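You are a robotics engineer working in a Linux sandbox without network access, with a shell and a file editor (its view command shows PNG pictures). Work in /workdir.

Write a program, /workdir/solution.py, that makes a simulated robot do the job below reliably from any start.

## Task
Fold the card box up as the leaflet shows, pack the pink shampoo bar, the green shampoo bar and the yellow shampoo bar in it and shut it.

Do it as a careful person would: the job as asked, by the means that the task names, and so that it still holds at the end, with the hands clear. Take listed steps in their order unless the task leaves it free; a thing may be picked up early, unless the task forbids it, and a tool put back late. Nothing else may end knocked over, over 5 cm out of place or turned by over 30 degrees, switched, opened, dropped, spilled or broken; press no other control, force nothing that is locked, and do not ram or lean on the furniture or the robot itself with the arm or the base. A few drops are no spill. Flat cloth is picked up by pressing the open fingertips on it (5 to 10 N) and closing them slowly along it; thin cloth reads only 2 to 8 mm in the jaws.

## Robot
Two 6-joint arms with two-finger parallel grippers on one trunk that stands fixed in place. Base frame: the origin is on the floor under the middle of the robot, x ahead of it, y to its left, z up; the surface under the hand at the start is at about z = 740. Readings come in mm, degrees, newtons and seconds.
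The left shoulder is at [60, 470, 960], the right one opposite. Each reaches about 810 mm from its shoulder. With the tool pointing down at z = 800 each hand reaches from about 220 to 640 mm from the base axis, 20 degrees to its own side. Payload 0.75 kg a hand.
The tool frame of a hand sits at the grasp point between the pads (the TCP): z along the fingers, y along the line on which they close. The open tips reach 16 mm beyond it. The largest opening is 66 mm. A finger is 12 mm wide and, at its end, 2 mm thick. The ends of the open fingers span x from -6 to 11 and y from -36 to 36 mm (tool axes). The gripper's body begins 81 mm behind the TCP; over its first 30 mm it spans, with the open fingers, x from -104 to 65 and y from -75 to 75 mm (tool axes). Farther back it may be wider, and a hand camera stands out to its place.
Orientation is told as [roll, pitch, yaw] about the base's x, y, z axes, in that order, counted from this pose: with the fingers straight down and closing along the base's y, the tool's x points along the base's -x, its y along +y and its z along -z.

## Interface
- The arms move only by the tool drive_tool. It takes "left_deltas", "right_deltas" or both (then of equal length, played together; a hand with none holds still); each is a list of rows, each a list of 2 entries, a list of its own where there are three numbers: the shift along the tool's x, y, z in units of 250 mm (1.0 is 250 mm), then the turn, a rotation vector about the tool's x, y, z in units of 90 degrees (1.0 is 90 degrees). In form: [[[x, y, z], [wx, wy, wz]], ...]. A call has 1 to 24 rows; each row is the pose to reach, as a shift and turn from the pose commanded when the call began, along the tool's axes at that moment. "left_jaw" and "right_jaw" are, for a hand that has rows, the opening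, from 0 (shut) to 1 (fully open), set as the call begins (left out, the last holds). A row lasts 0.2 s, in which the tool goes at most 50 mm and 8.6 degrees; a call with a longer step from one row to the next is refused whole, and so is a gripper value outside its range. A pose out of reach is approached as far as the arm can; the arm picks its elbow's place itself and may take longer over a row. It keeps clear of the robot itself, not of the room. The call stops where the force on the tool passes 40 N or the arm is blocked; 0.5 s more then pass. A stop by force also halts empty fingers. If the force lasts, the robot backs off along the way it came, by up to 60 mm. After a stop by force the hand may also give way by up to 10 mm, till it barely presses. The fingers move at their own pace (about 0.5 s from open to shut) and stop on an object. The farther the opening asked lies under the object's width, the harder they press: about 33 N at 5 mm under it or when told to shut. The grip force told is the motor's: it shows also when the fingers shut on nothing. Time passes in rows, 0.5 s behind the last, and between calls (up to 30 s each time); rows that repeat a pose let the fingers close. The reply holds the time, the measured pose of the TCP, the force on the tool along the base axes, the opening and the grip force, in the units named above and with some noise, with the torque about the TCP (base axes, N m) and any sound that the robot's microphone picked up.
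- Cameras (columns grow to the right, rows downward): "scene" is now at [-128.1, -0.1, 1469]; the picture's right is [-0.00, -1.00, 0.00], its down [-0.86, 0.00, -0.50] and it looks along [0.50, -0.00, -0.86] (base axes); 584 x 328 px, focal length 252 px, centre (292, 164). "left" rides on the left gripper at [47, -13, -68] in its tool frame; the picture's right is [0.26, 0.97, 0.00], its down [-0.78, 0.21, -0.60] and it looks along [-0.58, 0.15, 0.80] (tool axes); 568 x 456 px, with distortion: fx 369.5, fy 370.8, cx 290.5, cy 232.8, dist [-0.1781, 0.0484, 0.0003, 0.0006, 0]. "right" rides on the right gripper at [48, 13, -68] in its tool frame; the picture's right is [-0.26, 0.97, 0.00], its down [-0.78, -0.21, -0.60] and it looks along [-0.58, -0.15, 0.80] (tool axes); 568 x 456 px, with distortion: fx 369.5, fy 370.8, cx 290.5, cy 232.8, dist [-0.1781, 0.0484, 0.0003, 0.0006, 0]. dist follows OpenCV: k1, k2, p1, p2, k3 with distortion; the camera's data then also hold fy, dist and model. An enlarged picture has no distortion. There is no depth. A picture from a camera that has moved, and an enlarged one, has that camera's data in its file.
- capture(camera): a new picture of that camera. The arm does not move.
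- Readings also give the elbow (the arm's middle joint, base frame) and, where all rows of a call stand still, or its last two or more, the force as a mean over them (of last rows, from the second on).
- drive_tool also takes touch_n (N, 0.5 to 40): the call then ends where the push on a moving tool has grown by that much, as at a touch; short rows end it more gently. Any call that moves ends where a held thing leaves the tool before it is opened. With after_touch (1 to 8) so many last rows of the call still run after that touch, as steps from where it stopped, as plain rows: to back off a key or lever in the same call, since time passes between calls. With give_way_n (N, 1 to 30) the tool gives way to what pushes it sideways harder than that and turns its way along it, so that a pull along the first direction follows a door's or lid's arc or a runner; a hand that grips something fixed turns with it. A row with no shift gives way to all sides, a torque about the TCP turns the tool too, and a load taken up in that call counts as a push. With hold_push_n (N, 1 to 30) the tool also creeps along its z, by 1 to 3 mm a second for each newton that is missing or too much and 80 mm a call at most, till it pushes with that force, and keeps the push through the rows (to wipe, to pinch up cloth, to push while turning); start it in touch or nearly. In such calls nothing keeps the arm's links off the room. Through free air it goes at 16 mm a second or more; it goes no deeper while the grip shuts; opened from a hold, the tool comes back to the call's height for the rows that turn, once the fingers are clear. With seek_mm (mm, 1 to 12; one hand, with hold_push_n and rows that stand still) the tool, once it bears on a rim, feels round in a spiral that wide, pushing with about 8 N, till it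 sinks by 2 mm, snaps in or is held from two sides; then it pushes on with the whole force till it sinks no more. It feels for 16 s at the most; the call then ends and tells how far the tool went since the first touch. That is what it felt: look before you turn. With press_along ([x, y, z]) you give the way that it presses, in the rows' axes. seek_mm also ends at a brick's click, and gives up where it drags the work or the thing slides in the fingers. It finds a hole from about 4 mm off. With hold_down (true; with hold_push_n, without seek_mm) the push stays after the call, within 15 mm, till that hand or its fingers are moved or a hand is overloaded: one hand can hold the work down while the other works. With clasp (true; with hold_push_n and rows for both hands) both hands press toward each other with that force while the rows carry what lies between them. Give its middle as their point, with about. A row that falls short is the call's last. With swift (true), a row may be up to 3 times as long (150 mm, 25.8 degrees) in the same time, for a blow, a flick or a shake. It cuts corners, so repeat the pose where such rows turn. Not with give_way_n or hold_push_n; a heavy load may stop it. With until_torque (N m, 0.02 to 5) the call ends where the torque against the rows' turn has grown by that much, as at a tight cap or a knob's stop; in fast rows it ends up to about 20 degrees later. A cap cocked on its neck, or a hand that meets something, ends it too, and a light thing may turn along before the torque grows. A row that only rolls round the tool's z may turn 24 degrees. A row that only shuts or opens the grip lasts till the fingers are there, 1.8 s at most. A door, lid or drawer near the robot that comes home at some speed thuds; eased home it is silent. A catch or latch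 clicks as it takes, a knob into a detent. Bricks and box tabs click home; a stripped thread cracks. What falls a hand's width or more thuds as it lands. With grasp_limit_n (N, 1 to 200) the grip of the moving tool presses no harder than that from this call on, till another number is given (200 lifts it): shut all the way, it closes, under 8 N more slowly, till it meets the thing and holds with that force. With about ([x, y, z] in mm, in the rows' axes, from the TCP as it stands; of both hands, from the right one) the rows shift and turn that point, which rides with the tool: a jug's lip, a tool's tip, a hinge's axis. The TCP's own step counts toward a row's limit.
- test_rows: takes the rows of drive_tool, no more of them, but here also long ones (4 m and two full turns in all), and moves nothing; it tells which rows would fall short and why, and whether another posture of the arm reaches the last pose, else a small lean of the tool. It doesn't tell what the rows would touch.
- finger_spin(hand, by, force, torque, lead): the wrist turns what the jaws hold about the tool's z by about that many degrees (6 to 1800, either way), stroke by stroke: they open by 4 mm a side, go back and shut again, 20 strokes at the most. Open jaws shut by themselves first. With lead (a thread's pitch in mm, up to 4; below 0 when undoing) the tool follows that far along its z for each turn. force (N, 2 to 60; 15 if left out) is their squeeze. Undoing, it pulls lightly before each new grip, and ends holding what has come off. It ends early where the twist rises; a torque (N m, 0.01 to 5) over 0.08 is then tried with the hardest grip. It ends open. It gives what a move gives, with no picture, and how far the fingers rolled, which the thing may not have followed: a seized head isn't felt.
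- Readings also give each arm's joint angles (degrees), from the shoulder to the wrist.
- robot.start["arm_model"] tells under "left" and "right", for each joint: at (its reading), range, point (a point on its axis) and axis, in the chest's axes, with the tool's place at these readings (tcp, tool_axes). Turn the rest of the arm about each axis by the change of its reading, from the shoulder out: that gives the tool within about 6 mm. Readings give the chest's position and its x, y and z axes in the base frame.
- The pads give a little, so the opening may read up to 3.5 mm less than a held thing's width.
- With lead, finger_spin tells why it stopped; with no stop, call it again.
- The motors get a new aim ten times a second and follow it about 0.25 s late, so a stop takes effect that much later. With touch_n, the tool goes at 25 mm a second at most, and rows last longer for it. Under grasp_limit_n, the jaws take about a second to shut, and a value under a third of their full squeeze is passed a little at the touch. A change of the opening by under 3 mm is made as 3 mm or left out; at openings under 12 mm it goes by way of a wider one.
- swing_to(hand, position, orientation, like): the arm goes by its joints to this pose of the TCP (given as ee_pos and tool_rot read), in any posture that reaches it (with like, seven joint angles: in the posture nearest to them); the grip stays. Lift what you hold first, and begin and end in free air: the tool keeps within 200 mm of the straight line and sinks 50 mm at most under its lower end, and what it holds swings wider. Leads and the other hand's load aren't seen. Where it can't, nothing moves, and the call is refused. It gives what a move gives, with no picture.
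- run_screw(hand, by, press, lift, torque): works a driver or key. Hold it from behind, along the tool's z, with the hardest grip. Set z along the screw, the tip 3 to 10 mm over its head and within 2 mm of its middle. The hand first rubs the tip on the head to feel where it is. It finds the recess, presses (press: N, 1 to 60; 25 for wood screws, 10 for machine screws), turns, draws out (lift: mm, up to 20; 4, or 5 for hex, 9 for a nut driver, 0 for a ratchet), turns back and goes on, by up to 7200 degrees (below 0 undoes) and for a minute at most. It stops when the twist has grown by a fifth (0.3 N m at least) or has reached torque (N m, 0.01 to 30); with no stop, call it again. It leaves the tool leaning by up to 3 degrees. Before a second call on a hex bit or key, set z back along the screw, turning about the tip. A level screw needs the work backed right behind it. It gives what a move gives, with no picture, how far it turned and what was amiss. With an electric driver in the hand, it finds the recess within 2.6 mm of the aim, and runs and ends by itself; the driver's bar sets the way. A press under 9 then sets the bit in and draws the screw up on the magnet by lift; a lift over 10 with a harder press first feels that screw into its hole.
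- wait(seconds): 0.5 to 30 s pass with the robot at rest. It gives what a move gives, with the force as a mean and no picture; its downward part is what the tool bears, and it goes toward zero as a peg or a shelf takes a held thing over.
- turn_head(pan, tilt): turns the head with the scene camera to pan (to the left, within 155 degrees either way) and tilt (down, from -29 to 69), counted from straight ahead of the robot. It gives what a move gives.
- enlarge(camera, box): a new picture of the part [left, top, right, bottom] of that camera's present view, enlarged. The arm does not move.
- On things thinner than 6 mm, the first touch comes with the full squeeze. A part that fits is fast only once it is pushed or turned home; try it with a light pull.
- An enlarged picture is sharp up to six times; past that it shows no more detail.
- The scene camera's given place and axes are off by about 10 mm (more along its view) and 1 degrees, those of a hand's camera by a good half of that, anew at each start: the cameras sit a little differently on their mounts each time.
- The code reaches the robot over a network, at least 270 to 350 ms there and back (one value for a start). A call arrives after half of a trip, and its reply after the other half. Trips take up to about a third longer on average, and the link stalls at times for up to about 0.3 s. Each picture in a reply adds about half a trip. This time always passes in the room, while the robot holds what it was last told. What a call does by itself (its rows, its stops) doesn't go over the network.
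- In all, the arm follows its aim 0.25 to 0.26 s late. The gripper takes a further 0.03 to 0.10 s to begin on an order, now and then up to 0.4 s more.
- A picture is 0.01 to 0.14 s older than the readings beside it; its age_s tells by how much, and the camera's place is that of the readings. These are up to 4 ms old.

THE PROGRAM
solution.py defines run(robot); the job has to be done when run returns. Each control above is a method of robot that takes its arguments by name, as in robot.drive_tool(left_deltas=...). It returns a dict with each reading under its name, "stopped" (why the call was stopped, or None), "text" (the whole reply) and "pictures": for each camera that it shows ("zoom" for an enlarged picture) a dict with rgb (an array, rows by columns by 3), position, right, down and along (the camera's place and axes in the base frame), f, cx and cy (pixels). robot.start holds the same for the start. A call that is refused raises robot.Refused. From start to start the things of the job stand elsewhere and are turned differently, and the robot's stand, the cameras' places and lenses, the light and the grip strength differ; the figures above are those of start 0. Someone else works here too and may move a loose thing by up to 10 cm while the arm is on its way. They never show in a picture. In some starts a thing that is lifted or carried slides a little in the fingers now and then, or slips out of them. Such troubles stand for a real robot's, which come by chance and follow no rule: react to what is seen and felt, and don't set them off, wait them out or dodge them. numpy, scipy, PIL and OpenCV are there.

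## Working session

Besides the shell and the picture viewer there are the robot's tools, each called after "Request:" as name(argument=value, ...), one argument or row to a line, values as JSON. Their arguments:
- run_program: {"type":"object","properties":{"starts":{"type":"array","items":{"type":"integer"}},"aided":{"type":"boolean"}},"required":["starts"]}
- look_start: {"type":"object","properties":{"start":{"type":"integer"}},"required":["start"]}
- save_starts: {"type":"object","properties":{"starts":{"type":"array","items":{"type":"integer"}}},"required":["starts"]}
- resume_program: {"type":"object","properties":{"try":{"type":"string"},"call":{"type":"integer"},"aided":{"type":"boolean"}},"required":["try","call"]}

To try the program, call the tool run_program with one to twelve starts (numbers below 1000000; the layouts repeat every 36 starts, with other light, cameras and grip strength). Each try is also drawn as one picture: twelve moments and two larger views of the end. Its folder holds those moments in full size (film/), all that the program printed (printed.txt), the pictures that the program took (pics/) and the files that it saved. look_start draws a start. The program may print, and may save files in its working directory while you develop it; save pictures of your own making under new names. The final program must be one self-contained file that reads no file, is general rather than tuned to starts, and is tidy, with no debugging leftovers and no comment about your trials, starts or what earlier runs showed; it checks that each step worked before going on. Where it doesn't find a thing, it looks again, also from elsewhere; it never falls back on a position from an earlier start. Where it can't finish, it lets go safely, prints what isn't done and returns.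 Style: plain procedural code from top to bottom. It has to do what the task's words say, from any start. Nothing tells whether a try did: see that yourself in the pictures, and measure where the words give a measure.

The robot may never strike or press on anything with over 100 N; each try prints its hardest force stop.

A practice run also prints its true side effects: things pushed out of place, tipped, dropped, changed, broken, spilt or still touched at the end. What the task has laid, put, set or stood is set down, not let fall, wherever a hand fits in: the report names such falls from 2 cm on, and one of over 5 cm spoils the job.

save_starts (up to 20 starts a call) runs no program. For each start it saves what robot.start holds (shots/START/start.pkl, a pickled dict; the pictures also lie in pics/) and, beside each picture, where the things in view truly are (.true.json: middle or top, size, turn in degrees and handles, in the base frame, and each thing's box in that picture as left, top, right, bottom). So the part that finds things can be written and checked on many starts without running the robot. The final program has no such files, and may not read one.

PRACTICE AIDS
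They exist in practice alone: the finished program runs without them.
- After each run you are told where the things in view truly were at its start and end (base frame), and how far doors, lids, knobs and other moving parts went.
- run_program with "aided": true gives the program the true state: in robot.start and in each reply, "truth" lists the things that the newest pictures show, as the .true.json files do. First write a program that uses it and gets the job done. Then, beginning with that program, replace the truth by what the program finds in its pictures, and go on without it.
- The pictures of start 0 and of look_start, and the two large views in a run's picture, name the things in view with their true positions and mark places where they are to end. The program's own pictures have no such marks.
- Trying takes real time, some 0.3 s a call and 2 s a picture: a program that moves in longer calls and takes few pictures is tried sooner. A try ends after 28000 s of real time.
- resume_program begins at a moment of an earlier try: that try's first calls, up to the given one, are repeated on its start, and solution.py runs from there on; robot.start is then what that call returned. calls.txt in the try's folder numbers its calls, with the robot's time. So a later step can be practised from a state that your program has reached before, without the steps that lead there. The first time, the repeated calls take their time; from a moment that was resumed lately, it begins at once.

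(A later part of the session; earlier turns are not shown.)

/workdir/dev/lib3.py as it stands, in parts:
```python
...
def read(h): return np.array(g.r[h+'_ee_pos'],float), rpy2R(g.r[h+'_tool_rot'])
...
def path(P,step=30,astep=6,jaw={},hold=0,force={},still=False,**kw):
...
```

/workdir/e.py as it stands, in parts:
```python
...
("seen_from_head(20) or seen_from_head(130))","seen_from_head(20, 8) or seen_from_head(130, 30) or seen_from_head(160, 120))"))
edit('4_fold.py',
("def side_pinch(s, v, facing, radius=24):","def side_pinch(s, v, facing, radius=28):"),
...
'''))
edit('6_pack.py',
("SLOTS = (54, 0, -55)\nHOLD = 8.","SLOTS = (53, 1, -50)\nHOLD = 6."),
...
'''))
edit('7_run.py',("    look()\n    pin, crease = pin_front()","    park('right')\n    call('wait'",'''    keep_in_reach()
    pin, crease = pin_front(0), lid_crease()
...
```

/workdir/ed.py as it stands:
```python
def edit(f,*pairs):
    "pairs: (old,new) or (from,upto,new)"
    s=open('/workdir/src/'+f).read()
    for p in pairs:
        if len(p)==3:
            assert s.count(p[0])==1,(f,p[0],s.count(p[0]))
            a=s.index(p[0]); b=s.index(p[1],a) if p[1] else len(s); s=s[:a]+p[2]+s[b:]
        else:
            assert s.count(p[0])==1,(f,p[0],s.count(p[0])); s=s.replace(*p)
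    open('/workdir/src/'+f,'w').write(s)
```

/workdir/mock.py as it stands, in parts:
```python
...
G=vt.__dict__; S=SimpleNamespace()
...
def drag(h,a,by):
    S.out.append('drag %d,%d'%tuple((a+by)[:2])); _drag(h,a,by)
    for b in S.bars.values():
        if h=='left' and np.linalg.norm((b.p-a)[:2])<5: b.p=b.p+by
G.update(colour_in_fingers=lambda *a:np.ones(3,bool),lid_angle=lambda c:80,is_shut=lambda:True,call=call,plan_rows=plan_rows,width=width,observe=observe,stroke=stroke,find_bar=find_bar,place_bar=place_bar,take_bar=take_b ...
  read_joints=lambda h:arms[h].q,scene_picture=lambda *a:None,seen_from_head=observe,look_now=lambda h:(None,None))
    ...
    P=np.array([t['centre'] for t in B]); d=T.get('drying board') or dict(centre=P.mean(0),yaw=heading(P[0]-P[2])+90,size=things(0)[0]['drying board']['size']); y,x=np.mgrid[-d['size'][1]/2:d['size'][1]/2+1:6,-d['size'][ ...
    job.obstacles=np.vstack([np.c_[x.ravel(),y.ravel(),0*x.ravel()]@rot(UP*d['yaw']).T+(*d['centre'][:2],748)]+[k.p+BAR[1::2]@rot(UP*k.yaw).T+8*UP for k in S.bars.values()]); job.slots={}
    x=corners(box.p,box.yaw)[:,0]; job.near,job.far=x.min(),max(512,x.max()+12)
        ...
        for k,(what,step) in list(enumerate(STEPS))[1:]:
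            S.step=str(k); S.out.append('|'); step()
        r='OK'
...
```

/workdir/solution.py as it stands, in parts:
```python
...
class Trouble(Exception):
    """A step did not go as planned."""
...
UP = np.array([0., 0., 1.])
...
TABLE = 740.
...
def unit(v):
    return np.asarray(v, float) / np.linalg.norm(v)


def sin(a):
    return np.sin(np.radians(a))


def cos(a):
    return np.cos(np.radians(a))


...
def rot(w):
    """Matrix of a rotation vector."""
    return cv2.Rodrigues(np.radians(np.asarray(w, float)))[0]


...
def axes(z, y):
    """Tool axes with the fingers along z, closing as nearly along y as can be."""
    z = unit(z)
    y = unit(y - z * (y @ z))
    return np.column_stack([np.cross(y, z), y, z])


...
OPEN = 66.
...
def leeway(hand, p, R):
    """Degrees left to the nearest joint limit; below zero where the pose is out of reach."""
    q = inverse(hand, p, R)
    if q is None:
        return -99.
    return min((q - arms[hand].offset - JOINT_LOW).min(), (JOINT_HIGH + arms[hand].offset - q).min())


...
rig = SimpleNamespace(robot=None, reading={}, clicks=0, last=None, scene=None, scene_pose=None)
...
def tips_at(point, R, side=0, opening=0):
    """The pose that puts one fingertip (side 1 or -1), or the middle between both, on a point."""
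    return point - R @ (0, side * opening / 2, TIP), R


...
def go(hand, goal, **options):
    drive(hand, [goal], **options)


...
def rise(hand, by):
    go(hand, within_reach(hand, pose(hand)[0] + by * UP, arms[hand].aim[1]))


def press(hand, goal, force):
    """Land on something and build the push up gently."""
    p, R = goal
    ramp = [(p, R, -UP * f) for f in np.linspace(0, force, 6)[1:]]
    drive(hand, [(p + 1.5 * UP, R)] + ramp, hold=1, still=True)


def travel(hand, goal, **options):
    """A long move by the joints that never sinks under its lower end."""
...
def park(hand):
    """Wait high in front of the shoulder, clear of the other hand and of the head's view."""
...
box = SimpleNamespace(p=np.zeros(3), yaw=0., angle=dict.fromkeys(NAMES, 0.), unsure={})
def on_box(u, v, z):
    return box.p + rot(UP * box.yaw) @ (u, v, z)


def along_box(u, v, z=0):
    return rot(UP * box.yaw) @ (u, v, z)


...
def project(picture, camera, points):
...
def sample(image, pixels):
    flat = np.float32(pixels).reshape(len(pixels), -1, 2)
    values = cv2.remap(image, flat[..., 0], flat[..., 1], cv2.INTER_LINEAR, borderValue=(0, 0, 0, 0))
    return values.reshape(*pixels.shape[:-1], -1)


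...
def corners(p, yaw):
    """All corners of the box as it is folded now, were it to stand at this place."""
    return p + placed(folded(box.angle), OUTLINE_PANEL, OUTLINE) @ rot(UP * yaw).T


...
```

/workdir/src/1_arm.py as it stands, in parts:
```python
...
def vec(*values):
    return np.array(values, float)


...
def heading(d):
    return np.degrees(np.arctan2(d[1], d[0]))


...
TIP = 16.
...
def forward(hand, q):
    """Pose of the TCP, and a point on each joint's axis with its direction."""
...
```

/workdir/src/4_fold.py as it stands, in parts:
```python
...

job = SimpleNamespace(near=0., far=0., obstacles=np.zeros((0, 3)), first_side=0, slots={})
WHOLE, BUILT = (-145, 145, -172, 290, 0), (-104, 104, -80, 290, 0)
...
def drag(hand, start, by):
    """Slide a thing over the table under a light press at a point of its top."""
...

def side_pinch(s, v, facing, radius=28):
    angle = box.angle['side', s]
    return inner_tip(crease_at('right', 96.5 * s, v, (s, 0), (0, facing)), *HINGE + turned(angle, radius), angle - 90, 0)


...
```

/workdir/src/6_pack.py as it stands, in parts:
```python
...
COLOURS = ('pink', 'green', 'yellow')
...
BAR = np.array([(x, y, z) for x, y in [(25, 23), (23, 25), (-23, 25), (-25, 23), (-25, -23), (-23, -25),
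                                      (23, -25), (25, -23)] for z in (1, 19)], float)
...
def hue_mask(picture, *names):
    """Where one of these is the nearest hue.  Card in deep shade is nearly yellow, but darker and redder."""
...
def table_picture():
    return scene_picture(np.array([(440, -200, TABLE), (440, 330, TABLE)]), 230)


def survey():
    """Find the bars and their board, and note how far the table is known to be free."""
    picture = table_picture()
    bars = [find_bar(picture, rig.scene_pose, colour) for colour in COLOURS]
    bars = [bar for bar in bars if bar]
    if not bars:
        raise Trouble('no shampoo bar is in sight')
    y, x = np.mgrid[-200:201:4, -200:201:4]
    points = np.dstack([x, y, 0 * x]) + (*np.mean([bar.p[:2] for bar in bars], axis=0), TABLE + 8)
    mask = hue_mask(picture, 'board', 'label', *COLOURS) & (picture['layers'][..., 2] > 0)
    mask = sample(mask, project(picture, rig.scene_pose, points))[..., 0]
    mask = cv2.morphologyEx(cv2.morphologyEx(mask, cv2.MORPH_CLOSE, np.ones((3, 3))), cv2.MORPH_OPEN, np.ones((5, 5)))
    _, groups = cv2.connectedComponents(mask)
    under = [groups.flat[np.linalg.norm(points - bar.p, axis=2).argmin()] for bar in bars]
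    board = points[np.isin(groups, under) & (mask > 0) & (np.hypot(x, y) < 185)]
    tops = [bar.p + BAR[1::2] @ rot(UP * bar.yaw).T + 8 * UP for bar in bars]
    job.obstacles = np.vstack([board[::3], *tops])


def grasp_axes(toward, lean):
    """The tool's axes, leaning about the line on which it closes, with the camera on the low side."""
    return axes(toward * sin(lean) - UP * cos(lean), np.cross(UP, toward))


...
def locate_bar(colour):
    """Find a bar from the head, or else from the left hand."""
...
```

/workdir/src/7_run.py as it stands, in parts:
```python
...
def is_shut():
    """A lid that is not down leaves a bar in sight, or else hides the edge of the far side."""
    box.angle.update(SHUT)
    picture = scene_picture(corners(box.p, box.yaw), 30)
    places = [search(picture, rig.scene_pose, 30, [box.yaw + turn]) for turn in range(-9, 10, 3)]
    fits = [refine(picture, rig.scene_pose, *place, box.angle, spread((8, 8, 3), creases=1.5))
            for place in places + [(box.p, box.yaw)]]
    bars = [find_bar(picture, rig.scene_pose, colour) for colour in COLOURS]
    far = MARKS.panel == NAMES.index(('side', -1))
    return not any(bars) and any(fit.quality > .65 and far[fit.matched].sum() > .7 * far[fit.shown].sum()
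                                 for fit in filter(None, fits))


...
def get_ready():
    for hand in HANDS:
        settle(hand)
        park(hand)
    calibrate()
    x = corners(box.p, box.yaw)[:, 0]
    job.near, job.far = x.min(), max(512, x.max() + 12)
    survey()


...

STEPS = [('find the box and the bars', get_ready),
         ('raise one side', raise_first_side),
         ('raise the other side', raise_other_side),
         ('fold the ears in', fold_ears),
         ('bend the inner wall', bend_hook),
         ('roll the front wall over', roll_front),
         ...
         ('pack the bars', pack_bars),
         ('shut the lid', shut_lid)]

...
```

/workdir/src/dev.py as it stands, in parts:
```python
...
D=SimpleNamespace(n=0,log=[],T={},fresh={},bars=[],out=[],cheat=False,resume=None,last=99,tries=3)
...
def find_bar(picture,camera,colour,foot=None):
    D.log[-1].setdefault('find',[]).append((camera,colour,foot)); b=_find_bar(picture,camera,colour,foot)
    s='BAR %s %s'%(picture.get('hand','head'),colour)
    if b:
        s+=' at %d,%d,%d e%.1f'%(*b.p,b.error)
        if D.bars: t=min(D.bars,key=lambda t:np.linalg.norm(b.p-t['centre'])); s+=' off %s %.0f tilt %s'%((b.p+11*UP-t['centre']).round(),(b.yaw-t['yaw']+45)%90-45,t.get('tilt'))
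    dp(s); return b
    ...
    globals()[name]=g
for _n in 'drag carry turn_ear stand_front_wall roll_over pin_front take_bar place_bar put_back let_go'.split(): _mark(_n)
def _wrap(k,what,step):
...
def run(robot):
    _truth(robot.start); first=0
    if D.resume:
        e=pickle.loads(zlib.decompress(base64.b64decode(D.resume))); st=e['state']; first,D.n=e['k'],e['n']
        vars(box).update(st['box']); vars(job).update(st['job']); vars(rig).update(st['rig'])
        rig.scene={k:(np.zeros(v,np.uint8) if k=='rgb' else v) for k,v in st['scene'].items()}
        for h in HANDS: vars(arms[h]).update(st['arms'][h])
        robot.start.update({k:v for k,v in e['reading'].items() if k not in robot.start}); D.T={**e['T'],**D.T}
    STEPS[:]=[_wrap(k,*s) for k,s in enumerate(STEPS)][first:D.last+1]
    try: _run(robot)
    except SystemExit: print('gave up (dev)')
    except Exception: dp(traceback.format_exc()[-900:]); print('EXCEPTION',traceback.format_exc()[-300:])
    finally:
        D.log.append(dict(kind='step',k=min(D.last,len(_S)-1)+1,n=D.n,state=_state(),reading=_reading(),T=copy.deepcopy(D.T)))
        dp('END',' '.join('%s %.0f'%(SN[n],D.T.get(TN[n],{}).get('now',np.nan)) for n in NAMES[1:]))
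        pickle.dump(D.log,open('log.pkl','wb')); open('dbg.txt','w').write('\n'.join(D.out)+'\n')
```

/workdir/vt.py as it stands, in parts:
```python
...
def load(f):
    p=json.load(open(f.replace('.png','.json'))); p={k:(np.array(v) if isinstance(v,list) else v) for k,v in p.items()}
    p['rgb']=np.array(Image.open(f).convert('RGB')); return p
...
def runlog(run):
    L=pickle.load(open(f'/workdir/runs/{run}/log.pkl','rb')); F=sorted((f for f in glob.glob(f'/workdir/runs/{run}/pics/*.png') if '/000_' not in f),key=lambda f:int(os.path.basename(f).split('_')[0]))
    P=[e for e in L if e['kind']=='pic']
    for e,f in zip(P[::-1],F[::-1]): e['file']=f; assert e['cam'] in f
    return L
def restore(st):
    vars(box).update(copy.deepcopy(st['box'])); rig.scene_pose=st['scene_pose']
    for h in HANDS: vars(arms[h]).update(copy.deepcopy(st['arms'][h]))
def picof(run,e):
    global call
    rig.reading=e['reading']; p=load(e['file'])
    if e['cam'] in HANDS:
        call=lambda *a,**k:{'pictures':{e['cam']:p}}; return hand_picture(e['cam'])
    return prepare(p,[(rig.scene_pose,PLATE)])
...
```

```bash
cd /workdir && export OMP_NUM_THREADS=1 OPENBLAS_NUM_THREADS=1; cat build.py; cat src/x1.py; python3 - <<'E'
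from ed import edit
edit('4_fold.py',
("first_side=0, slots={})","board_home=None, first_side=0, slots={})"),
("def side_pinch(s, v",'''def shove(hand, start, by, down):
    """Push a thing along with both open fingertips, which lead the hand."""
    fingers = unit(by) * sin(28) - UP * cos(28)
    R = max((axes(fingers, side * np.cross(UP, by)) for side in (1, -1)),
            key=lambda R: min(leeway(hand, *tips_at(at, R)) for at in (start, start + by)))
    travel(hand, tips_at(start + 75 * UP, R), jaw=OPEN, grasp_limit_n=200)
    go(hand, tips_at(start + 8 * UP, R))
    press(hand, tips_at(start, R), down)
    go(hand, tips_at(start + by, R), push=4 * unit(by) - down * UP, step=8, hold=1)
    go(hand, tips_at(start + by - 12 * unit(by) + 8 * UP, R))
    rise(hand, 80)
    park(hand)


def side_pinch(s, v'''))
edit('6_pack.py',
("def survey():","def grasp_axes",'''def find_board(picture, places):
    """Points all over the board that lies under these places."""
    y, x = np.mgrid[-200:201:4, -200:201:4]
    points = np.dstack([x, y, 0 * x]) + (*np.mean(places, axis=0)[:2], TABLE + 8)
    mask = hue_mask(picture, 'board', 'label', *COLOURS) & (picture['layers'][..., 2] > 0)
    mask = sample(mask, project(picture, rig.scene_pose, points))[..., 0]
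    mask = cv2.morphologyEx(cv2.morphologyEx(mask, cv2.MORPH_CLOSE, np.ones((3, 3))), cv2.MORPH_OPEN, np.ones((5, 5)))
    _, groups = cv2.connectedComponents(mask)
    under = [groups.flat[np.linalg.norm(points - place, axis=2).argmin()] for place in places]
    board = points[np.isin(groups, under) & (mask > 0) & (np.hypot(x, y) < 185)]
    if len(board) < 100:
        raise Trouble('the board is not in sight')
    return board


def board_axis(board):
    """The middle of the board, and the direction of its length, to the left."""
    way = np.linalg.eigh(np.cov(board.T))[1][:, -1]
    return board.mean(0), way * np.sign(way[1])


def survey():
    """Note where the bars and their board lie.  Returns the board."""
    picture = table_picture()
    bars = [find_bar(picture, rig.scene_pose, colour) for colour in COLOURS]
    bars = [bar for bar in bars if bar] or [locate_bar(COLOURS[0])]
    board = find_board(picture, [bar.p for bar in bars])
    tops = [bar.p + BAR[1::2] @ rot(UP * bar.yaw).T + 8 * UP for bar in bars]
    job.obstacles = np.vstack([board[::3], *tops])
    return board


def make_room():
    """Push the board aside if it lies where the box must stand to be reached by both hands."""
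    for _ in range(3):
        board = survey()
        lack = 12 - board[board[:, 0] < 450, 1].min(initial=12)
        if lack < 20:
            return
        middle, way = board_axis(board)
        if job.board_home is None:
            job.board_home = middle
        end = middle + way * ((board - middle) @ way).min()
        shove('right', end - 15 * way - 8 * UP, (15 + lack) * way, 3)
    raise Trouble('the board is in the way')


def return_board():
    """If the board was pushed aside, move the shut box on and slide the board back."""
    for _ in range(4):
        if job.board_home is None:
            return
        job.obstacles = board = find_board(table_picture(), [job.obstacles.mean(0)])
        middle, way = board_axis(board)
        by = job.board_home - middle
        if np.linalg.norm(by) < 18:
            return
        lack = corners(box.p, box.yaw)[:, 1].max() - board[:, 1].min() - by[1]
        if lack > -5:
            shove('left', on_box(0, -90, 24), along_box(0, lack + 32), 0)
            box.p = box.p + along_box(0, lack + 15)
            if not is_shut():
                raise Trouble('the box is not seen shut at its new place')
        drag('left', middle + 80 * unit(by), by)
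        park('left')
    raise Trouble('the board is not back in its place')


'''))
edit('7_run.py',
("fit.quality > .65","fit.quality > .75"),
("    survey()\n",""),
("('find the box and the bars', get_ready),","('find the box', get_ready),\n         ('find the bars and make room', make_room),"),
("('shut the lid', shut_lid)]","('shut the lid', shut_lid),\n         ('put the board back', return_board)]"))
edit('dev.py',
("STEPS[:]=[_wrap(k,*s) for k,s in enumerate(STEPS)][first:D.last+1]","STEPS[:]=[_wrap(max(0,k-1),*s) for k,s in enumerate(STEPS) if first<=max(0,k-1)<=D.last]"),
("k=min(D.last,len(_S)-1)+1","k=min(D.last,len(_S)-2)+1"),
("'drag carry turn_ear","'shove drag carry turn_ear"))
E
cat > src/x2.py <<'E'


STEPS[2:]=[STEPS[-1]]
E
python3 build.py x2 dev tries=3; tail -5 solution.py | cut -c1-100; grep -n "STEPS\[2:\]" solution.py
```

```text
import sys,glob,pickle,zlib,base64
# build.py -> final program;  build.py [xN] dev [cheat] [last=K] [tries=N] [from=RUN:K] -> with dev hooks
s=''.join(open(f).read() for f in sorted(glob.glob('src/[0-9]_*.py')))
for f in sys.argv[1:]:
    if f=='cheat': s+='D.cheat=True\n'
    elif f.startswith('from='):
        r,k=f[5:].split(':'); r=glob.glob(f'runs/{r}*')[0]
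        e=[e for e in pickle.load(open(r+'/log.pkl','rb')) if e['kind']=='step' and e['k']==int(k)][0]
        s+='D.resume=%r\n'%base64.b64encode(zlib.compress(pickle.dumps(e))); print('resume',r[5:],'call',e['n'])
    elif '=' in f: s+='D.'+f+'\n'
    else: s+=open('src/%s.py'%f).read()
open('solution.py','w').write(s); compile(s,'solution.py','exec'); print(s.count('\n'),'lines')
def run(robot):
    warnings.simplefilter('ignore')
    rig.robot, rig.reading = robot, dict(robot.start)
    for hand in HANDS:
        settle(hand); park(hand)
    global fit_arms
    _f=fit_arms
    def fit_arms(s):
        e=_f(s); print(len(s),e.round()); return e
    calibrate()
    b=D.T['card box']
    print(box.p-b['centre'],wrap(box.yaw-b['yaw']),rig.reading['t'])
    for h in HANDS: print(arms[h].offset,arms[h].mount)
2100 lines
    finally:
        D.log.append(dict(kind='step',k=min(D.last,len(_S)-2)+1,n=D.n,state=_state(),reading=_readin
        dp('END',' '.join('%s %.0f'%(SN[n],D.T.get(TN[n],{}).get('now',np.nan)) for n in NAMES[1:]))
        pickle.dump(D.log,open('log.pkl','wb')); open('dbg.txt','w').write('\n'.join(D.out)+'\n')
D.tries=3
1999:STEPS[2:]=[STEPS[-1]]
```

Request:
run_program(
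  starts=[19],
  aided=true,
)

```text
start 19: the program ran to its end; ended at 187 s after 89 calls; force stops 0; side effects: bars board was pushed out of place; picture: runs/088_start19/film.png
truly, at the start (base frame, mm): card box middle [419.0, -299.0, 741.0], turned 178.0 degrees; shampoo bar middle [418.0, -16.0, 759.0], turned 20.0 degrees; card box inside top [419.0, -301.0, 743.0], turned 178.0 degrees; shampoo bar middle [395.0, 71.0, 759.0], turned 6.0 degrees; shampoo bar middle [373.0, 159.0, 759.0], turned 17.0 degrees; drying board middle [395.0, 71.0, 744.0], turned 14.0 degrees; card box right side middle [300.0, -294.0, 741.0], turned to 0.0 degrees (shut 90.0, open 0.0); card box front wall middle [423.0, -205.0, 741.0], turned to -0.0 degrees (shut 90.0, open 0.0); card box back wall middle [416.0, -393.0, 741.0], turned to -0.0 degrees (shut 90.0, open 0.0); card box right front ear middle [304.0, -198.0, 741.0], turned to -0.0 degrees (shut 90.0, open 0.0); card box right back ear middle [297.0, -388.0, 741.0], turned to 0.0 degrees (shut 90.0, open 0.0); card box wall top middle [424.0, -179.0, 741.0], turned to -0.0 degrees (shut 90.0, open 0.0); card box inner wall middle [425.0, -153.0, 741.0], turned to 0.0 degrees (shut 90.0, open 0.0); card box left side middle [538.0, -303.0, 741.0], turned to 0.0 degrees (shut 90.0, open 0.0); card box left front ear middle [542.0, -206.0, 741.0], turned to -0.0 degrees (shut 90.0, open 0.0); card box left back ear middle [535.0, -397.0, 741.0], turned to 0.0 degrees (shut 90.0, open 0.0)
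truly, at the end (base frame, mm): card box middle [420.0, -304.0, 742.0], turned 178.0 degrees; shampoo bar middle [416.0, -76.0, 759.0], turned 19.0 degrees; card box inside top [419.0, -306.0, 743.0], turned 178.0 degrees; shampoo bar middle [392.0, 31.0, 759.0], turned 5.0 degrees; shampoo bar middle [376.0, 98.0, 759.0], turned 16.0 degrees; card box right lid wing middle [305.0, -487.0, 741.0], turned to 0.0 degrees (shut 90.0, open 0.0); card box right back ear middle [298.0, -394.0, 742.0], turned to 0.0 degrees (shut 90.0, open 0.0); card box lid middle [414.0, -487.0, 741.0], turned to 0.0 degrees (shut 90.0, open 0.0); card box back wall middle [417.0, -398.0, 741.0], turned to 0.0 degrees (shut 90.0, open 0.0); card box lid flap middle [411.0, -572.0, 741.0], turned to -0.0 degrees (shut 90.0, open 0.0); card box right side middle [300.0, -300.0, 742.0], turned to -0.0 degrees (shut 90.0, open 0.0); card box left lid wing middle [523.0, -493.0, 741.0], turned to 0.0 degrees (shut 90.0, open 0.0); card box left back ear middle [536.0, -401.0, 742.0], turned to 0.0 degrees (shut 90.0, open 0.0); card box right front ear middle [304.0, -204.0, 742.0], turned to -0.0 degrees (shut 90.0, open 0.0); card box left side middle [539.0, -308.0, 742.0], turned to -0.0 degrees (shut 90.0, open 0.0); card box front wall middle [422.0, -210.0, 742.0], turned to -0.0 degrees (shut 90.0, open 0.0)
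truly, parts that move: card box right side turns from 90 (shut) to 0 (open) degrees: 0 at the start, 0 to 0 on the way, -0 at the end; card box front wall turns from 90 (shut) to 0 (open) degrees: -0 at the start, -0 to -0 on the way, -0 at the end; card box back wall turns from 90 (shut) to 0 (open) degrees: -0 at the start, -0 to -0 on the way, 0 at the end; card box right front ear turns from 90 (shut) to 0 (open) degrees: -0 at the start, -0 to -0 on the way, -0 at the end; card box right back ear turns from 90 (shut) to 0 (open) degrees: 0 at the start, 0 to 0 on the way, 0 at the end; card box wall top turns from 90 (shut) to 0 (open) degrees: -0 at the start, -0 to -0 on the way, 0 at the end; card box inner wall turns from 90 (shut) to 0 (open) degrees: 0 at the start, 0 to 0 on the way, 0 at the end; card box left side turns from 90 (shut) to 0 (open) degrees: 0 at the start, 0 to 0 on the way, -0 at the end
Trying to put the board back: the board is not in sight.
Trying to put the board back: the board is not in sight.
gave up (dev)
```

```bash
cd /workdir && export OMP_NUM_THREADS=1 OPENBLAS_NUM_THREADS=1; grep -v OBS runs/088_start19/dbg.txt | cut -c1-200; python3 - <<'E'
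from vt import *
for e in pickle.load(open('runs/088_start19/log.pkl','rb')):
    if e['kind']=='move' and e['n']>56:
        p,R=forward(e['hand'],e['read']+e['offset'])[:2]
        print(e['n'],e['hand'][0],e['who'],(p+TIP*R[:,2]).round(),(p-e['aim'][0]).round(),e['F'],[t['centre'][:2] for t in e['bars']])
E
```

```text
  0    0s ==== STEP 0 find the box
 63  123s ==== STEP 0 find the bars and make room
 64  123s BAR head pink at 421,-16,740 e0.4 off [ 4. -0. -8.] 1 tilt 0
 64  123s BAR head green at 399,72,740 e0.4 off [ 4.  1. -8.] -1 tilt 0
 64  123s BAR head yellow at 378,161,740 e1.4 off [ 6.  2. -8.] -2 tilt 0
 64  123s > shove right 3 [427.4 -77.4 740. ] [-23.7  95.7   0. ]
 74  160s BAR head pink at 394,73,748 e0.7 off [-2. -0.  0.] 1 tilt 0
 74  160s BAR head green at 371,161,748 e0.5 off [-1. -0.  0.] -2 tilt 0
 74  160s BAR head yellow at 356,249,740 e1.4 off [ 6.  3. -8.] -4 tilt 0
 74  160s ==== STEP 1 put the board back
 75  160s > drag left [383.9 133.7 748. ] [  15.2 -141.7    0. ]
 83  181s TROUBLE the board is not in sight ['return_board:1692', 'find_board:1651']
 83  181s > let_go
 85  184s ==== STEP 1 put the board back
 86  184s TROUBLE the board is not in sight ['return_board:1692', 'find_board:1651']
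 86  184s > let_go
 88  186s ==== STEP 1 put the board back
 89  186s TROUBLE the board is not in sight ['return_board:1692', 'find_board:1651']
 89  186s END F -0 T 0 I 0 B 0 L 0 P -0 s+ -0 w+ 0 f+ -0 b+ 0 s- -0 w- 0 f- -0 b- 0
57 r calibrate:831 [ 392. -150.  870.] [2. 2. 2.] [1.9, -0.2, -3.4] [[418.0, -16.0], [395.0, 71.0], [373.0, 159.0]]
59 r calibrate:831 [ 318. -100.  836.] [-0.  0.  1.] [4.9, 7.7, -2.3] [[418.0, -16.0], [395.0, 71.0], [373.0, 159.0]]
61 r calibrate:833 [326. -86. 947.] [-1. -0. -0.] [3.4, 4.6, -1.6] [[418.0, -16.0], [395.0, 71.0], [373.0, 159.0]]
62 r calibrate:833 [ 308. -469. 1015.] [-3.  1.  1.] [4.6, 1.7, 1.8] [[418.0, -16.0], [395.0, 71.0], [373.0, 159.0]]
65 r shove:1053 [427. -78. 816.] [-0. -0.  1.] [-7.8, -6.0, 1.7] [[418.0, -16.0], [395.0, 71.0], [373.0, 159.0]]
66 r shove:1054 [425. -80. 746.] [-2. -2. -2.] [-7.4, -6.2, 5.9] [[418.0, -16.0], [395.0, 71.0], [373.0, 159.0]]
67 r shove:1055 [427. -77. 745.] [-0. -0.  5.] [-3.5, -4.7, 10.1] [[418.0, -16.0], [395.0, 71.0], [373.0, 159.0]]
68 r shove:1056 [399.  26. 745.] [-5.  8.  5.] [-5.8, -9.5, 8.2] [[397.0, 74.0], [373.0, 161.0], [351.0, 246.0]]
69 r shove:1057 [406.   7. 747.] [-1.  0. -1.] [8.9, 8.8, -5.3] [[397.0, 74.0], [373.0, 162.0], [351.0, 247.0]]
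70 r shove:1058 [409.   6. 828.] [ 3. -1.  1.] [-1.5, -1.0, -5.1] [[397.0, 74.0], [373.0, 162.0], [351.0, 247.0]]
71 r shove:1059 [418.  19. 975.] [2. 1. 3.] [3.4, 3.6, -1.9] [[397.0, 74.0], [373.0, 162.0], [351.0, 247.0]]
73 r shove:1059 [ 310. -470. 1015.] [-0.  0.  1.] [4.7, 0.5, 2.4] [[397.0, 74.0], [373.0, 162.0], [351.0, 247.0]]
76 l drag:1040 [383. 133. 820.] [-0. -0. -0.] [-5.8, 6.5, 0.9] [[397.0, 74.0], [373.0, 162.0], [351.0, 247.0]]
77 l drag:1041 [385. 123. 768.] [  1. -10.  12.] [-2.5, -1.4, 14.2] [[397.0, 74.0], [374.0, 154.0], [351.0, 247.0]]
78 l drag:1042 [381. 131. 747.] [-3. -2. -1.] [-1.0, 0.2, 6.3] [[397.0, 74.0], [369.0, 180.0], [351.0, 247.0]]
79 l drag:1043 [400. -20. 751.] [ 1. -4.  3.] [-4.2, 9.3, 11.0] [[416.0, -76.0], [392.0, 31.0], [376.0, 98.0]]
80 l drag:1045 [401. -19. 840.] [ 0. -0. -0.] [0.2, 0.2, -4.3] [[416.0, -76.0], [392.0, 31.0], [376.0, 98.0]]
81 l return_board:1704 [408. -29. 991.] [1. 0. 3.] [4.0, -3.8, -1.9] [[416.0, -76.0], [392.0, 31.0], [376.0, 98.0]]
82 l return_board:1704 [ 309.  469. 1016.] [-1. -1.  2.] [5.7, 0.0, 2.9] [[416.0, -76.0], [392.0, 31.0], [376.0, 98.0]]
```

View /workdir/runs/088_start19/film.png

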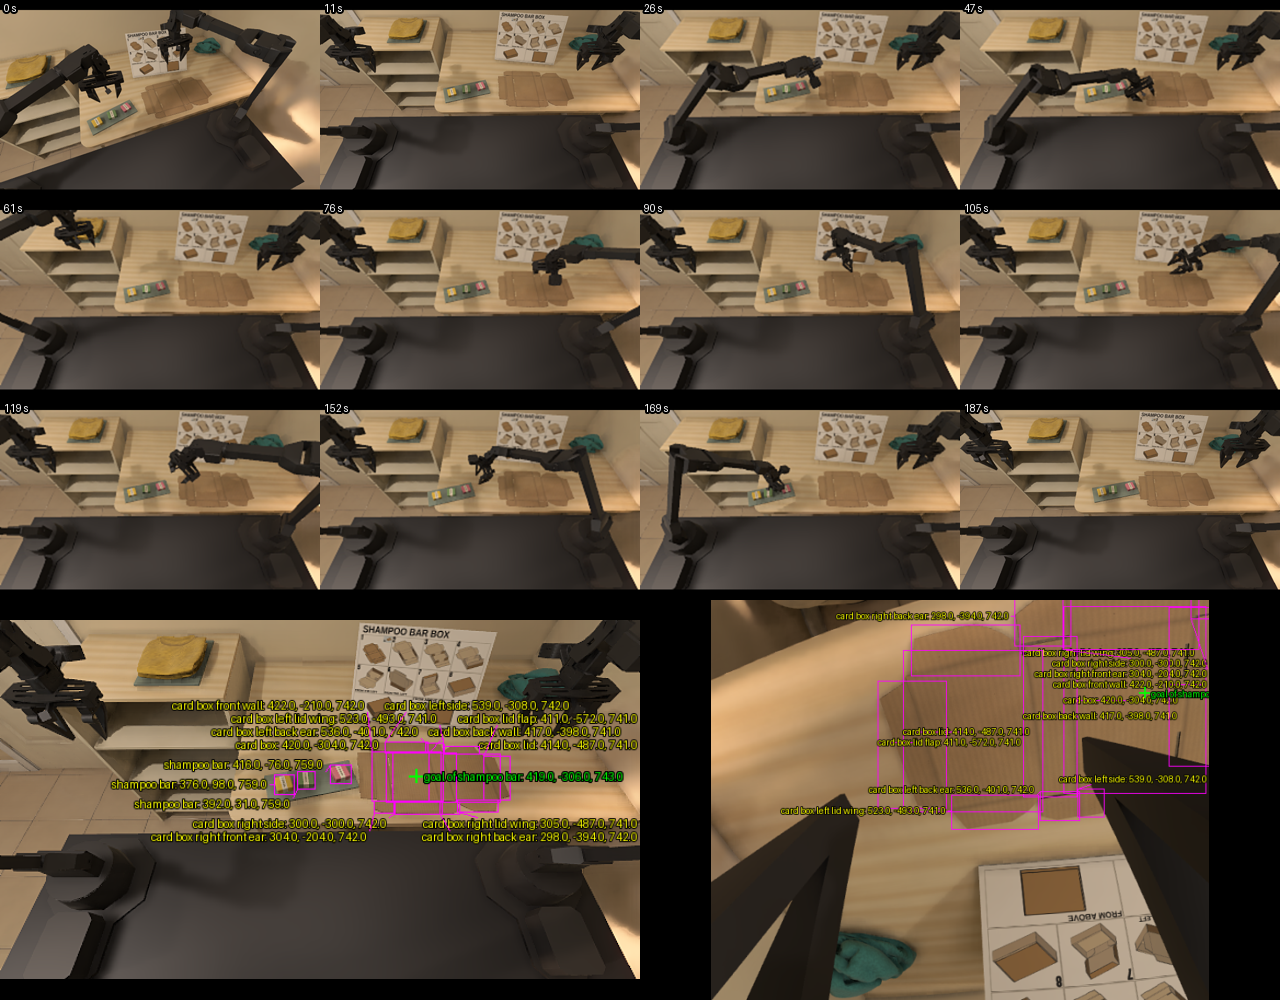

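```bash
cd /workdir && export OMP_NUM_THREADS=1 OPENBLAS_NUM_THREADS=1; python3 - <<'E'
from ed import edit
edit('6_pack.py',
("def find_board(picture","def grasp_axes",'''def find_board(picture, near):
    """The middle of the board's top and the direction of its length, to the left, by sliding its
    outline over a view from above."""
    grid = np.dstack(np.meshgrid(*[np.arange(-320, 321, 4)] * 2, [0])).reshape(161, 161, 3)
    points = grid + (*near[:2], TABLE + 8)
    mask = hue_mask(picture, 'board', 'label', *COLOURS) & (picture['layers'][..., 2] > 0)
    plan, fits = np.float32(sample(mask, project(picture, rig.scene_pose, points))[..., 0]), []
    for yaw in range(-90, 90, 2):
        outside = (np.abs(grid[38:-38, 38:-38] @ rot(UP * yaw))[..., :2] - (55, 140)).max(2)
        pattern = np.float32((outside < 0) * 2 - (outside < 20)) / (outside < 0).sum()
        score = cv2.matchTemplate(plan, pattern, cv2.TM_CCORR)
        fits.append((score.max(), yaw, points[42:-42, 42:-42].reshape(-1, 3)[score.argmax()]))
    score, yaw, middle = max(fits, key=lambda fit: fit[0])
    if score < .4:
        raise Trouble('the board is not in sight')
    job.obstacles = middle + BOARD @ rot(UP * yaw).T
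    return middle, rot(UP * yaw)[:, 1]


def survey():
    """Note where the bars and their board lie.  Returns the board's place."""
    picture = table_picture()
    bars = [find_bar(picture, rig.scene_pose, colour) for colour in COLOURS]
    bars = [bar for bar in bars if bar] or [locate_bar(COLOURS[0])]
    board = find_board(picture, np.mean([bar.p for bar in bars], axis=0))
    job.obstacles = np.vstack([job.obstacles] + [bar.p + BAR[1::2] @ rot(UP * bar.yaw).T + 8 * UP for bar in bars])
    return board


def make_room():
    """Push the board aside if it lies where the box must stand to be reached by both hands."""
    for _ in range(3):
        middle, way = survey()
        lack = 12 - job.obstacles[job.obstacles[:, 0] < 450, 1].min(initial=12)
        if lack < 20:
            return
        if job.board_home is None:
            job.board_home = middle
        shove('right', middle - 155 * way - 8 * UP, (15 + lack) * way, 3)
    raise Trouble('the board is in the way')


def return_board():
    """If the board was pushed aside, move the shut box on and slide the board back."""
    if job.board_home is None:
        return
    for _ in range(4):
        middle, _ = find_board(table_picture(), job.board_home)
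        by = job.board_home - middle
        if np.linalg.norm(by) < 18:
            return
        lack = corners(box.p, box.yaw)[:, 1].max() - job.obstacles[:, 1].min() - by[1]
        if lack > -5:
            shove('left', on_box(0, -90, 24), along_box(0, lack + 32), 0)
            box.p = box.p + along_box(0, lack + 15)
            if not is_shut():
                raise Trouble('the box is not seen shut at its new place')
        drag('left', middle + 80 * unit(by), .95 * by)
        park('left')
    raise Trouble('the board is not back in its place')


'''),
("SLOTS = ","BOARD = np.array(list(itertools.product(np.linspace(-55, 55, 17), np.linspace(-140, 140, 41), [0])))\nSLOTS = "))
E
cat > t29.py <<'E'
"find_board on the survey pictures and on the last table pictures"
import vt
from vt import *
_m=cv2.matchTemplate; S=[]
def m(*a): r=_m(*a); S.append(r.max()); return r
cv2.matchTemplate=m
seen=set()
for run in sorted((os.path.basename(r) for a in sys.argv[1:] for r in glob.glob(f'runs/{a}*')),reverse=True):
    s=run.split('start')[1]
    if s in seen and not run.startswith('088'): continue
    seen.add(s); L=runlog(run); P=[e for e in L if e['kind']=='pic' and e['cam']=='zoom' and 'find' in e]
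    k10=[e['n'] for e in L if e['kind']=='step' and e['k']==11]
    use=P[:1]+([e for e in P if k10 and e['n']<=k10[0]][-1:]) if not run.startswith('088') else [e for e in L if e['kind']=='pic' and e['n']>63]
    for e in use:
        restore(e['state']); q=picof(run,e); S.clear(); b=e['T'].get('drying board')
        if not b: continue
        try: p,way=find_board(q,vec(*b['centre'])+(30,-40,0)); print(s,'%.2f'%max(S),(p-b['centre'])[:2].round().astype(int),'%.0f'%((heading(way)-b['yaw'])%180-90),end=' | ')
        except Trouble as t: print(s,'FAIL',max(S),end=' | ')
E
python3 t29.py 088 087 086 085 084
```

```text
Traceback (most recent call last):
  File "/workdir/t29.py", line 17, in <module>
    try: p,way=find_board(q,vec(*b['centre'])+(30,-40,0)); print(s,'%.2f'%max(S),(p-b['centre'])[:2].round().astype(int),'%.0f'%((heading(way)-b['yaw'])%180-90),end=' | ')
               ~~~~~~~~~~^^^^^^^^^^^^^^^^^^^^^^^^^^^^^^^^
  File "src", line 1651, in find_board
  File "/workdir/t29.py", line 5, in m
    def m(*a): r=_m(*a); S.append(r.max()); return r
                 ~~^^^^
cv2.error: OpenCV(4.12.0) /io/opencv/modules/imgproc/src/templmatch.cpp:1168: error: (-215:Assertion failed) (depth == CV_8U || depth == CV_32F) && type == _templ.type() && _img.dims() <= 2 in function 'matchTemplate'
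```

```bash
cd /workdir && export OMP_NUM_THREADS=1 OPENBLAS_NUM_THREADS=1; python3 - <<'E'
from ed import edit
edit('6_pack.py',("pattern = np.float32((outside < 0) * 2 - (outside < 20)) / (outside < 0).sum()","pattern = np.float32(((outside < 0) * 2 - (outside < 20)) / (outside < 0).sum())"))
E
python3 t29.py 088 087 086 085 084
```

```text
19 0.91 [-6  0] 0 | 19 0.82 [-2  0] -1 | 19 0.82 [-2  0] -1 | 19 0.91 [-6  0] -1 | 19 0.91 [-6  0] -1 | 19 0.91 [-6  0] -1 | 7 0.78 [-2  0] 1 | 7 0.99 [-2  0] 1 | 30 0.90 [-2 -4] 0 | 30 0.97 [-2 -4] -1 | 29 0.84 [-2 -4] -1 | 27 0.91 [-2  0] 0 | 27 0.97 [-2  0] 0 | 23 0.89 [2 0] -1 | 23 0.96 [2 0] -1 | 22 0.85 [6 0] 1 | 22 0.96 [6 0] 1 | 15 0.92 [-6  4] 0 | 15 0.97 [-2  4] 0 | 14 0.92 [-2  4] 0 | 14 0.98 [-2  4] 0 | 12 0.92 [-6  0] 0 | 12 0.97 [-6  0] 0 | 1 0.84 [-2  0] 0 | 1 0.96 [-2  0] 0 | 0 0.85 [-6 -4] 1 | 0 0.95 [-6 -4] -1 | 35 0.92 [-6 -4] 0 | 35 0.97 [-2  0] 0 | 26 0.86 [-6  4] 1 | 26 0.95 [-6  4] 1 | 25 0.87 [10 -8] -1 | 24 0.90 [10 -8] -1 | 24 0.96 [14 -4] -1 | 21 0.93 [-2  4] 0 | 21 0.97 [-2  4] 0 | 20 0.88 [-6 -4] 1 | 20 0.96 [-6 -4] 0 | 18 0.88 [-2  0] 0 | 18 0.95 [-2  0] 0 | 17 0.91 [-2  8] 0 | 17 0.96 [-2  8] 0 | 16 0.90 [ 2 -4] -1 | 16 0.96 [ 2 -4] -1 | 13 0.89 [ 2 -4] -2 | 13 0.96 [ 2 -4] -2 | 9 0.93 [-6  0] 1 | 9 0.98 [-6  0] 1 | 8 0.91 [2 0] 0 | 8 0.98 [2 0] 0 | 6 0.87 [ 6 -4] 0 | 6 0.96 [ 6 -4] 0 | 5 0.89 [-10   0] 0 | 5 0.96 [-10   0] 0 | 4 0.89 [10 -4] 0 | 4 0.96 [10 -4] 0 | 31 0.88 [-6  0] 0 | 31 0.96 [-6  0] 0 | 3 0.84 [-6  0] -1 | 3 0.95 [-6  0] -1 | 28 0.90 [-10   4] -1 | 28 0.95 [-10   4] -1 | 2 0.86 [ 2 -8] 0 | 2 0.95 [ 2 -8] 0 | 11 0.92 [-2  0] -1 | 11 0.97 [-2  0] -1 | 10 0.89 [-2  4] 0 | 10 0.97 [-2  4] 0 | 33 0.86 [2 0] 0 | 33 0.95 [2 0] 0 | 
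```

```bash
cd /workdir && export OMP_NUM_THREADS=1 OPENBLAS_NUM_THREADS=1; python3 - <<'E'
s=open('mock.py').read()
s=s.replace("G.update(colour_in","""def find_board(q,near):
    job.obstacles=S.board[0]+BOARD@rot(UP*S.board[1]).T; w=rot(UP*S.board[1])[:,1]; return S.board[0].copy(),w*np.sign(w[1])
_shove=shove
def shove(h,a,by,down):
    S.out.append('shove %d,%d'%tuple(by[:2])); _shove(h,a,by,down)
    if h=='right':
        by=by-15*unit(by); S.board[0]+=by
        for b in S.bars.values(): b.p=b.p+by
G.update(find_board=find_board,shove=shove,colour_in""")
s=s.replace("""    for b in S.bars.values():
        if h=='left' and np""","""    if S.step=='12': S.board[0]+=by
    for b in S.bars.values():
        if h=='left' and np""")
s=s.replace("job.slots={}","job.slots={}; job.board_home=None; S.board=[vec(*d['centre'][:2],748),d['yaw']]")
s=s.replace("S.step=str(k);","S.step=str(k-1);")
open('mock.py','w').write(s)
E
python3 mock.py 2>&1 | cut -c1-250
```

```text
0 381,-84,2 near 237 far 536 | | drag 340,-219 | 400,-220,0 | . | . | 350,-90,0 | 370,-120,0 | 410,-90,0 | 380,-110,0 | 330,-60,0 | l0 l4 l20 | | OK 
1 337,-182,-3 near 192 far 512 | | | 390,-220,-10 | 370,-220,0 | . | 330,-100,0 | 370,-120,0 | 410,-90,0 | 380,-110,0 | 330,-60,0 | l0 l4 l20 | | OK 
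2 352,-143,5 near 203 far 512 | | drag 341,-219 | 390,-220,-10 | 370,-220,0 | . | 350,-90,0 | 370,-120,0 | 410,-90,0 | 380,-110,0 | 330,-60,0 | l0 l4 l20 | | OK 
3 372,-110,-26 near 156 far 556 | | drag 331,-217 | 400,-220,0 | . | . | 350,-90,0 | 370,-120,0 | 410,-90,0 | 380,-110,0 | 330,-60,0 | l0 l4 l20 | | OK 
4 409,-84,22 near 239 far 625 | | drag 347,-218 | 400,-220,0 | . | . | 350,-90,0 | 370,-120,0 | 410,-90,0 | 380,-110,0 | 330,-60,0 | l0 l4 l20 | | OK 
5 345,-258,33 near 167 far 589 | | drag 370,-216 | 370,-220,0 | . | . | 300,-110,0 | 370,-120,0 | 410,-90,0 | 380,-110,0 | 330,-70,0 | l0 l12 l32 | | OK 
6 305,-66,-34 near 70 far 512 | | drag 318,-216 | 390,-220,-10 | 370,-220,0 | . | 350,-90,0 | 370,-120,0 | 410,-90,0 | 380,-110,0 | 330,-60,0 | l0 l4 l20 | | OK 
7 339,-206,-20 near 140 far 518 | | | 390,-220,-10 | 370,-220,0 | . | 350,-90,0 | 370,-120,0 | 410,-90,0 | 380,-110,0 | 330,-60,0 | l16 l4 l24 | | OK shelf -9
8 400,9,-8 near 241 far 565 | | drag 337,-219 | 400,-220,0 | . | . | 350,-90,0 | 370,-120,0 | 410,-90,0 | 380,-110,0 | 330,-60,0 | l0 l4 l20 | | OK 
9 318,-173,-4 near 171 far 512 | | drag 338,-219 | 390,-220,-10 | 370,-220,0 | . | 350,-90,0 | 370,-120,0 | 410,-90,0 | 380,-110,0 | 330,-60,0 | l0 l4 l20 | | OK 
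10 337,-142,12 near 178 far 521 | | drag 344,-219 | 390,-220,-10 | 370,-220,0 | . | 350,-90,0 | 370,-120,0 | 410,-90,0 | 380,-110,0 | 330,-60,0 | l0 l4 l20 | | OK 
11 411,-40,19 near 244 far 618 | | drag 346,-218 | 400,-220,0 | . | . | 350,-90,0 | 370,-120,0 | 410,-90,0 | 380,-110,0 | 330,-60,0 | l0 l4 l20 | | OK shelf -6
12 361,-182,156 near 189 far 583 | | drag 348,-181 | 370,-220,0 | . | . | 350,-90,0 | 370,-120,0 | 410,-90,0 | 380,-110,0 | 330,-60,0 | l0 l4 l24 | | OK 
13 353,-141,-30 near 127 far 539 | | drag 330,-217 | 400,-220,0 | . | . | 350,-90,0 | 370,-120,0 | 410,-90,0 | 380,-110,0 | 330,-60,0 | l0 l4 l20 | | OK 
14 378,-183,-13 near 201 far 550 | | drag 335,-219 | 400,-220,0 | . | . | 350,-90,0 | 370,-120,0 | 410,-90,0 | 380,-110,0 | 330,-60,0 | l0 l4 l20 | | OK 
15 452,-86,30 near 277 far 689 | | drag 330,-157 | 440,-220,0 | 370,-220,0 | . | 350,-90,0 | 370,-120,0 | 420,-90,0 | 380,-110,0 | 350,-60,0 | l0 l12 l28 | | OK  jump5@1
16 399,-133,-12 near 226 far 569 | | drag 335,-219 | 400,-220,0 | . | . | 350,-90,0 | 370,-120,0 | 410,-90,0 | 380,-110,0 | 330,-60,0 | l0 l4 l20 | | OK 
17 323,-81,-170 near 157 far 512 | | drag 336,-180 | 370,-220,0 | . | . | 350,-90,0 | 370,-120,0 | 410,-90,0 | 380,-110,0 | 330,-60,0 | l0 l4 l20 | | OK 
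18 357,-114,-14 near 177 far 530 | | drag 335,-219 | 400,-220,0 | . | . | 350,-90,0 | 370,-120,0 | 410,-90,0 | 380,-110,0 | 330,-60,0 | l0 l4 l20 | | OK 
19 419,-299,-2 near 275 far 574 | shove -25,102 | drag 339,-219 | 430,-220,0 | 370,-220,0 | . | 330,-100,0!18 | 370,-120,0 | 420,-90,0 | 380,-110,0 | 340,-70,0 | l0 l16 l32 | | shove 0,-112 drag 413,-2 OK 
20 332,-37,39 near 152 far 587 | | drag 302,-105 | 400,-220,0 | . | . | 350,-90,0 | 370,-120,0 | 410,-90,0 | 380,-110,0 | 330,-60,0 | l0 l4 l20 | | OK  jump5@1
21 367,-77,-27 near 148 far 551 | | drag 330,-217 | 400,-220,0 | . | . | 350,-90,0 | 370,-120,0 | 410,-90,0 | 380,-110,0 | 330,-60,0 | l0 l4 l20 | | OK 
22 275,-122,-3 near 130 far 512 | | drag 338,-219 | 390,-220,-10 | 370,-220,0 | . | 350,-90,0 | 370,-120,0 | 410,-90,0 | 380,-110,0 | 330,-60,0 | l0 l4 l20 | | OK 
23 339,-200,-22 near 134 far 520 | | | 390,-220,-10 | 370,-220,0 | . | 350,-90,0 | 370,-120,0 | 410,-90,0 | 380,-110,0 | 330,-60,0 | l0 l4 l20 | | OK 
24 344,-198,1 near 201 far 512 | | | 390,-220,-10 | 370,-220,0 | . | 350,-90,0 | 370,-120,0 | 410,-90,0 | 380,-110,0 | 330,-60,0 | l0 l4 l20 | | OK 
25 290,-9,-16 near 103 far 512 | | drag 334,-219 | 390,-220,-10 | 370,-220,0 | . | 350,-90,0 | 370,-120,0 | 410,-90,0 | 380,-110,0 | 330,-60,0 | l0 l4 l20 | | OK 
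26 374,-177,160 near 206 far 584 | | drag 346,-181 | 370,-220,0 | . | . | 350,-90,0 | 370,-120,0 | 410,-90,0 | 380,-110,0 | 330,-60,0 | l0 l4 l20 | | OK 
27 398,-26,8 near 244 far 568 | | drag 342,-219 | 400,-220,0 | . | . | 350,-90,0 | 370,-120,0 | 410,-90,0 | 380,-110,0 | 330,-60,0 | l0 l4 l20 | | OK 
28 438,-121,1 near 295 far 592 | | drag 340,-219 | 450,-220,0 | 370,-220,0 | . | 350,-90,0 | 370,-120,0 | 410,-90,10 | 380,-110,0 | 360,-60,0 | l0 l16 l32 | | OK shelf -8
29 387,-220,14 near 225 far 578 | | drag 344,-219 | 400,-220,0 | . | . | 290,-120,0 | 370,-120,0 | 410,-90,0 | 380,-110,0 | 330,-70,0 | l0 l12 l32 | | OK 
30 292,-107,-35 near 55 far 512 | | drag 318,-216 | 390,-220,-10 | 370,-220,0 | . | 350,-90,0 | 370,-120,0 | 410,-90,0 | 380,-110,0 | 330,-60,0 | l0 l4 l20 | | OK 
31 314,-134,2 near 170 far 512 | | drag 340,-219 | 390,-220,-10 | 370,-220,0 | . | 330,-100,0 | 370,-120,0 | 410,-90,0 | 380,-110,0 | 330,-60,0 | l0 l12 drag 583,106 l20 | | OK 
32 301,-228,-1 near 158 far 512 | | drag 339,-219 | 390,-220,-10 | 370,-220,0 | . | 330,-100,0 | 370,-120,0 | 410,-90,0 | 380,-110,0 | 330,-60,0 | l0 l4 l20 | | OK 
33 424,-173,-22 near 219 far 605 | | drag 332,-218 | 400,-220,0 | . | . | 350,-90,0 | 370,-120,0 | 410,-90,0 | 380,-110,0 | 330,-60,0 | l0 l4 l32 | | OK 
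34 406,-108,21 near 237 far 619 | | drag 347,-218 | 400,-220,0 | . | . | 350,-90,0 | 370,-120,0 | 410,-90,0 | 380,-110,0 | 330,-60,0 | l0 l4 l20 | | OK shelf -6
35 316,-56,-20 near 117 far 512 | | drag 333,-218 | 390,-220,-10 | 370,-220,0 | . | 350,-90,0 | 370,-120,0 | 410,-90,0 | 380,-110,0 | 330,-60,0 | l0 l4 l20 | | OK 
```

```bash
cd /workdir && export OMP_NUM_THREADS=1 OPENBLAS_NUM_THREADS=1; python3 - <<'E'
from ed import edit
edit('6_pack.py',("""        lack = 12 - job.obstacles[job.obstacles[:, 0] < 450, 1].min(initial=12)
        if lack < 20:""","""        lack = 28 - job.obstacles[job.obstacles[:, 0] < 450, 1].min(initial=28)
        if lack < 36:"""))
E
python3 mock.py 19 2>&1 | cut -c1-250; python3 build.py dev tries=6; mkdir -p bak/src_089; cp src/*.py bak/src_089
```

```text
19 419,-299,-2 near 275 far 574 | shove -29,117 | drag 339,-219 | 430,-220,0 | 370,-220,0 | . | 330,-100,0!3 | 370,-120,0 | 420,-90,0 | 380,-110,0 | 350,-60,0 | l0 l12 l28 | | shove 0,-122 drag 413,-1 OK 
2092 lines
```

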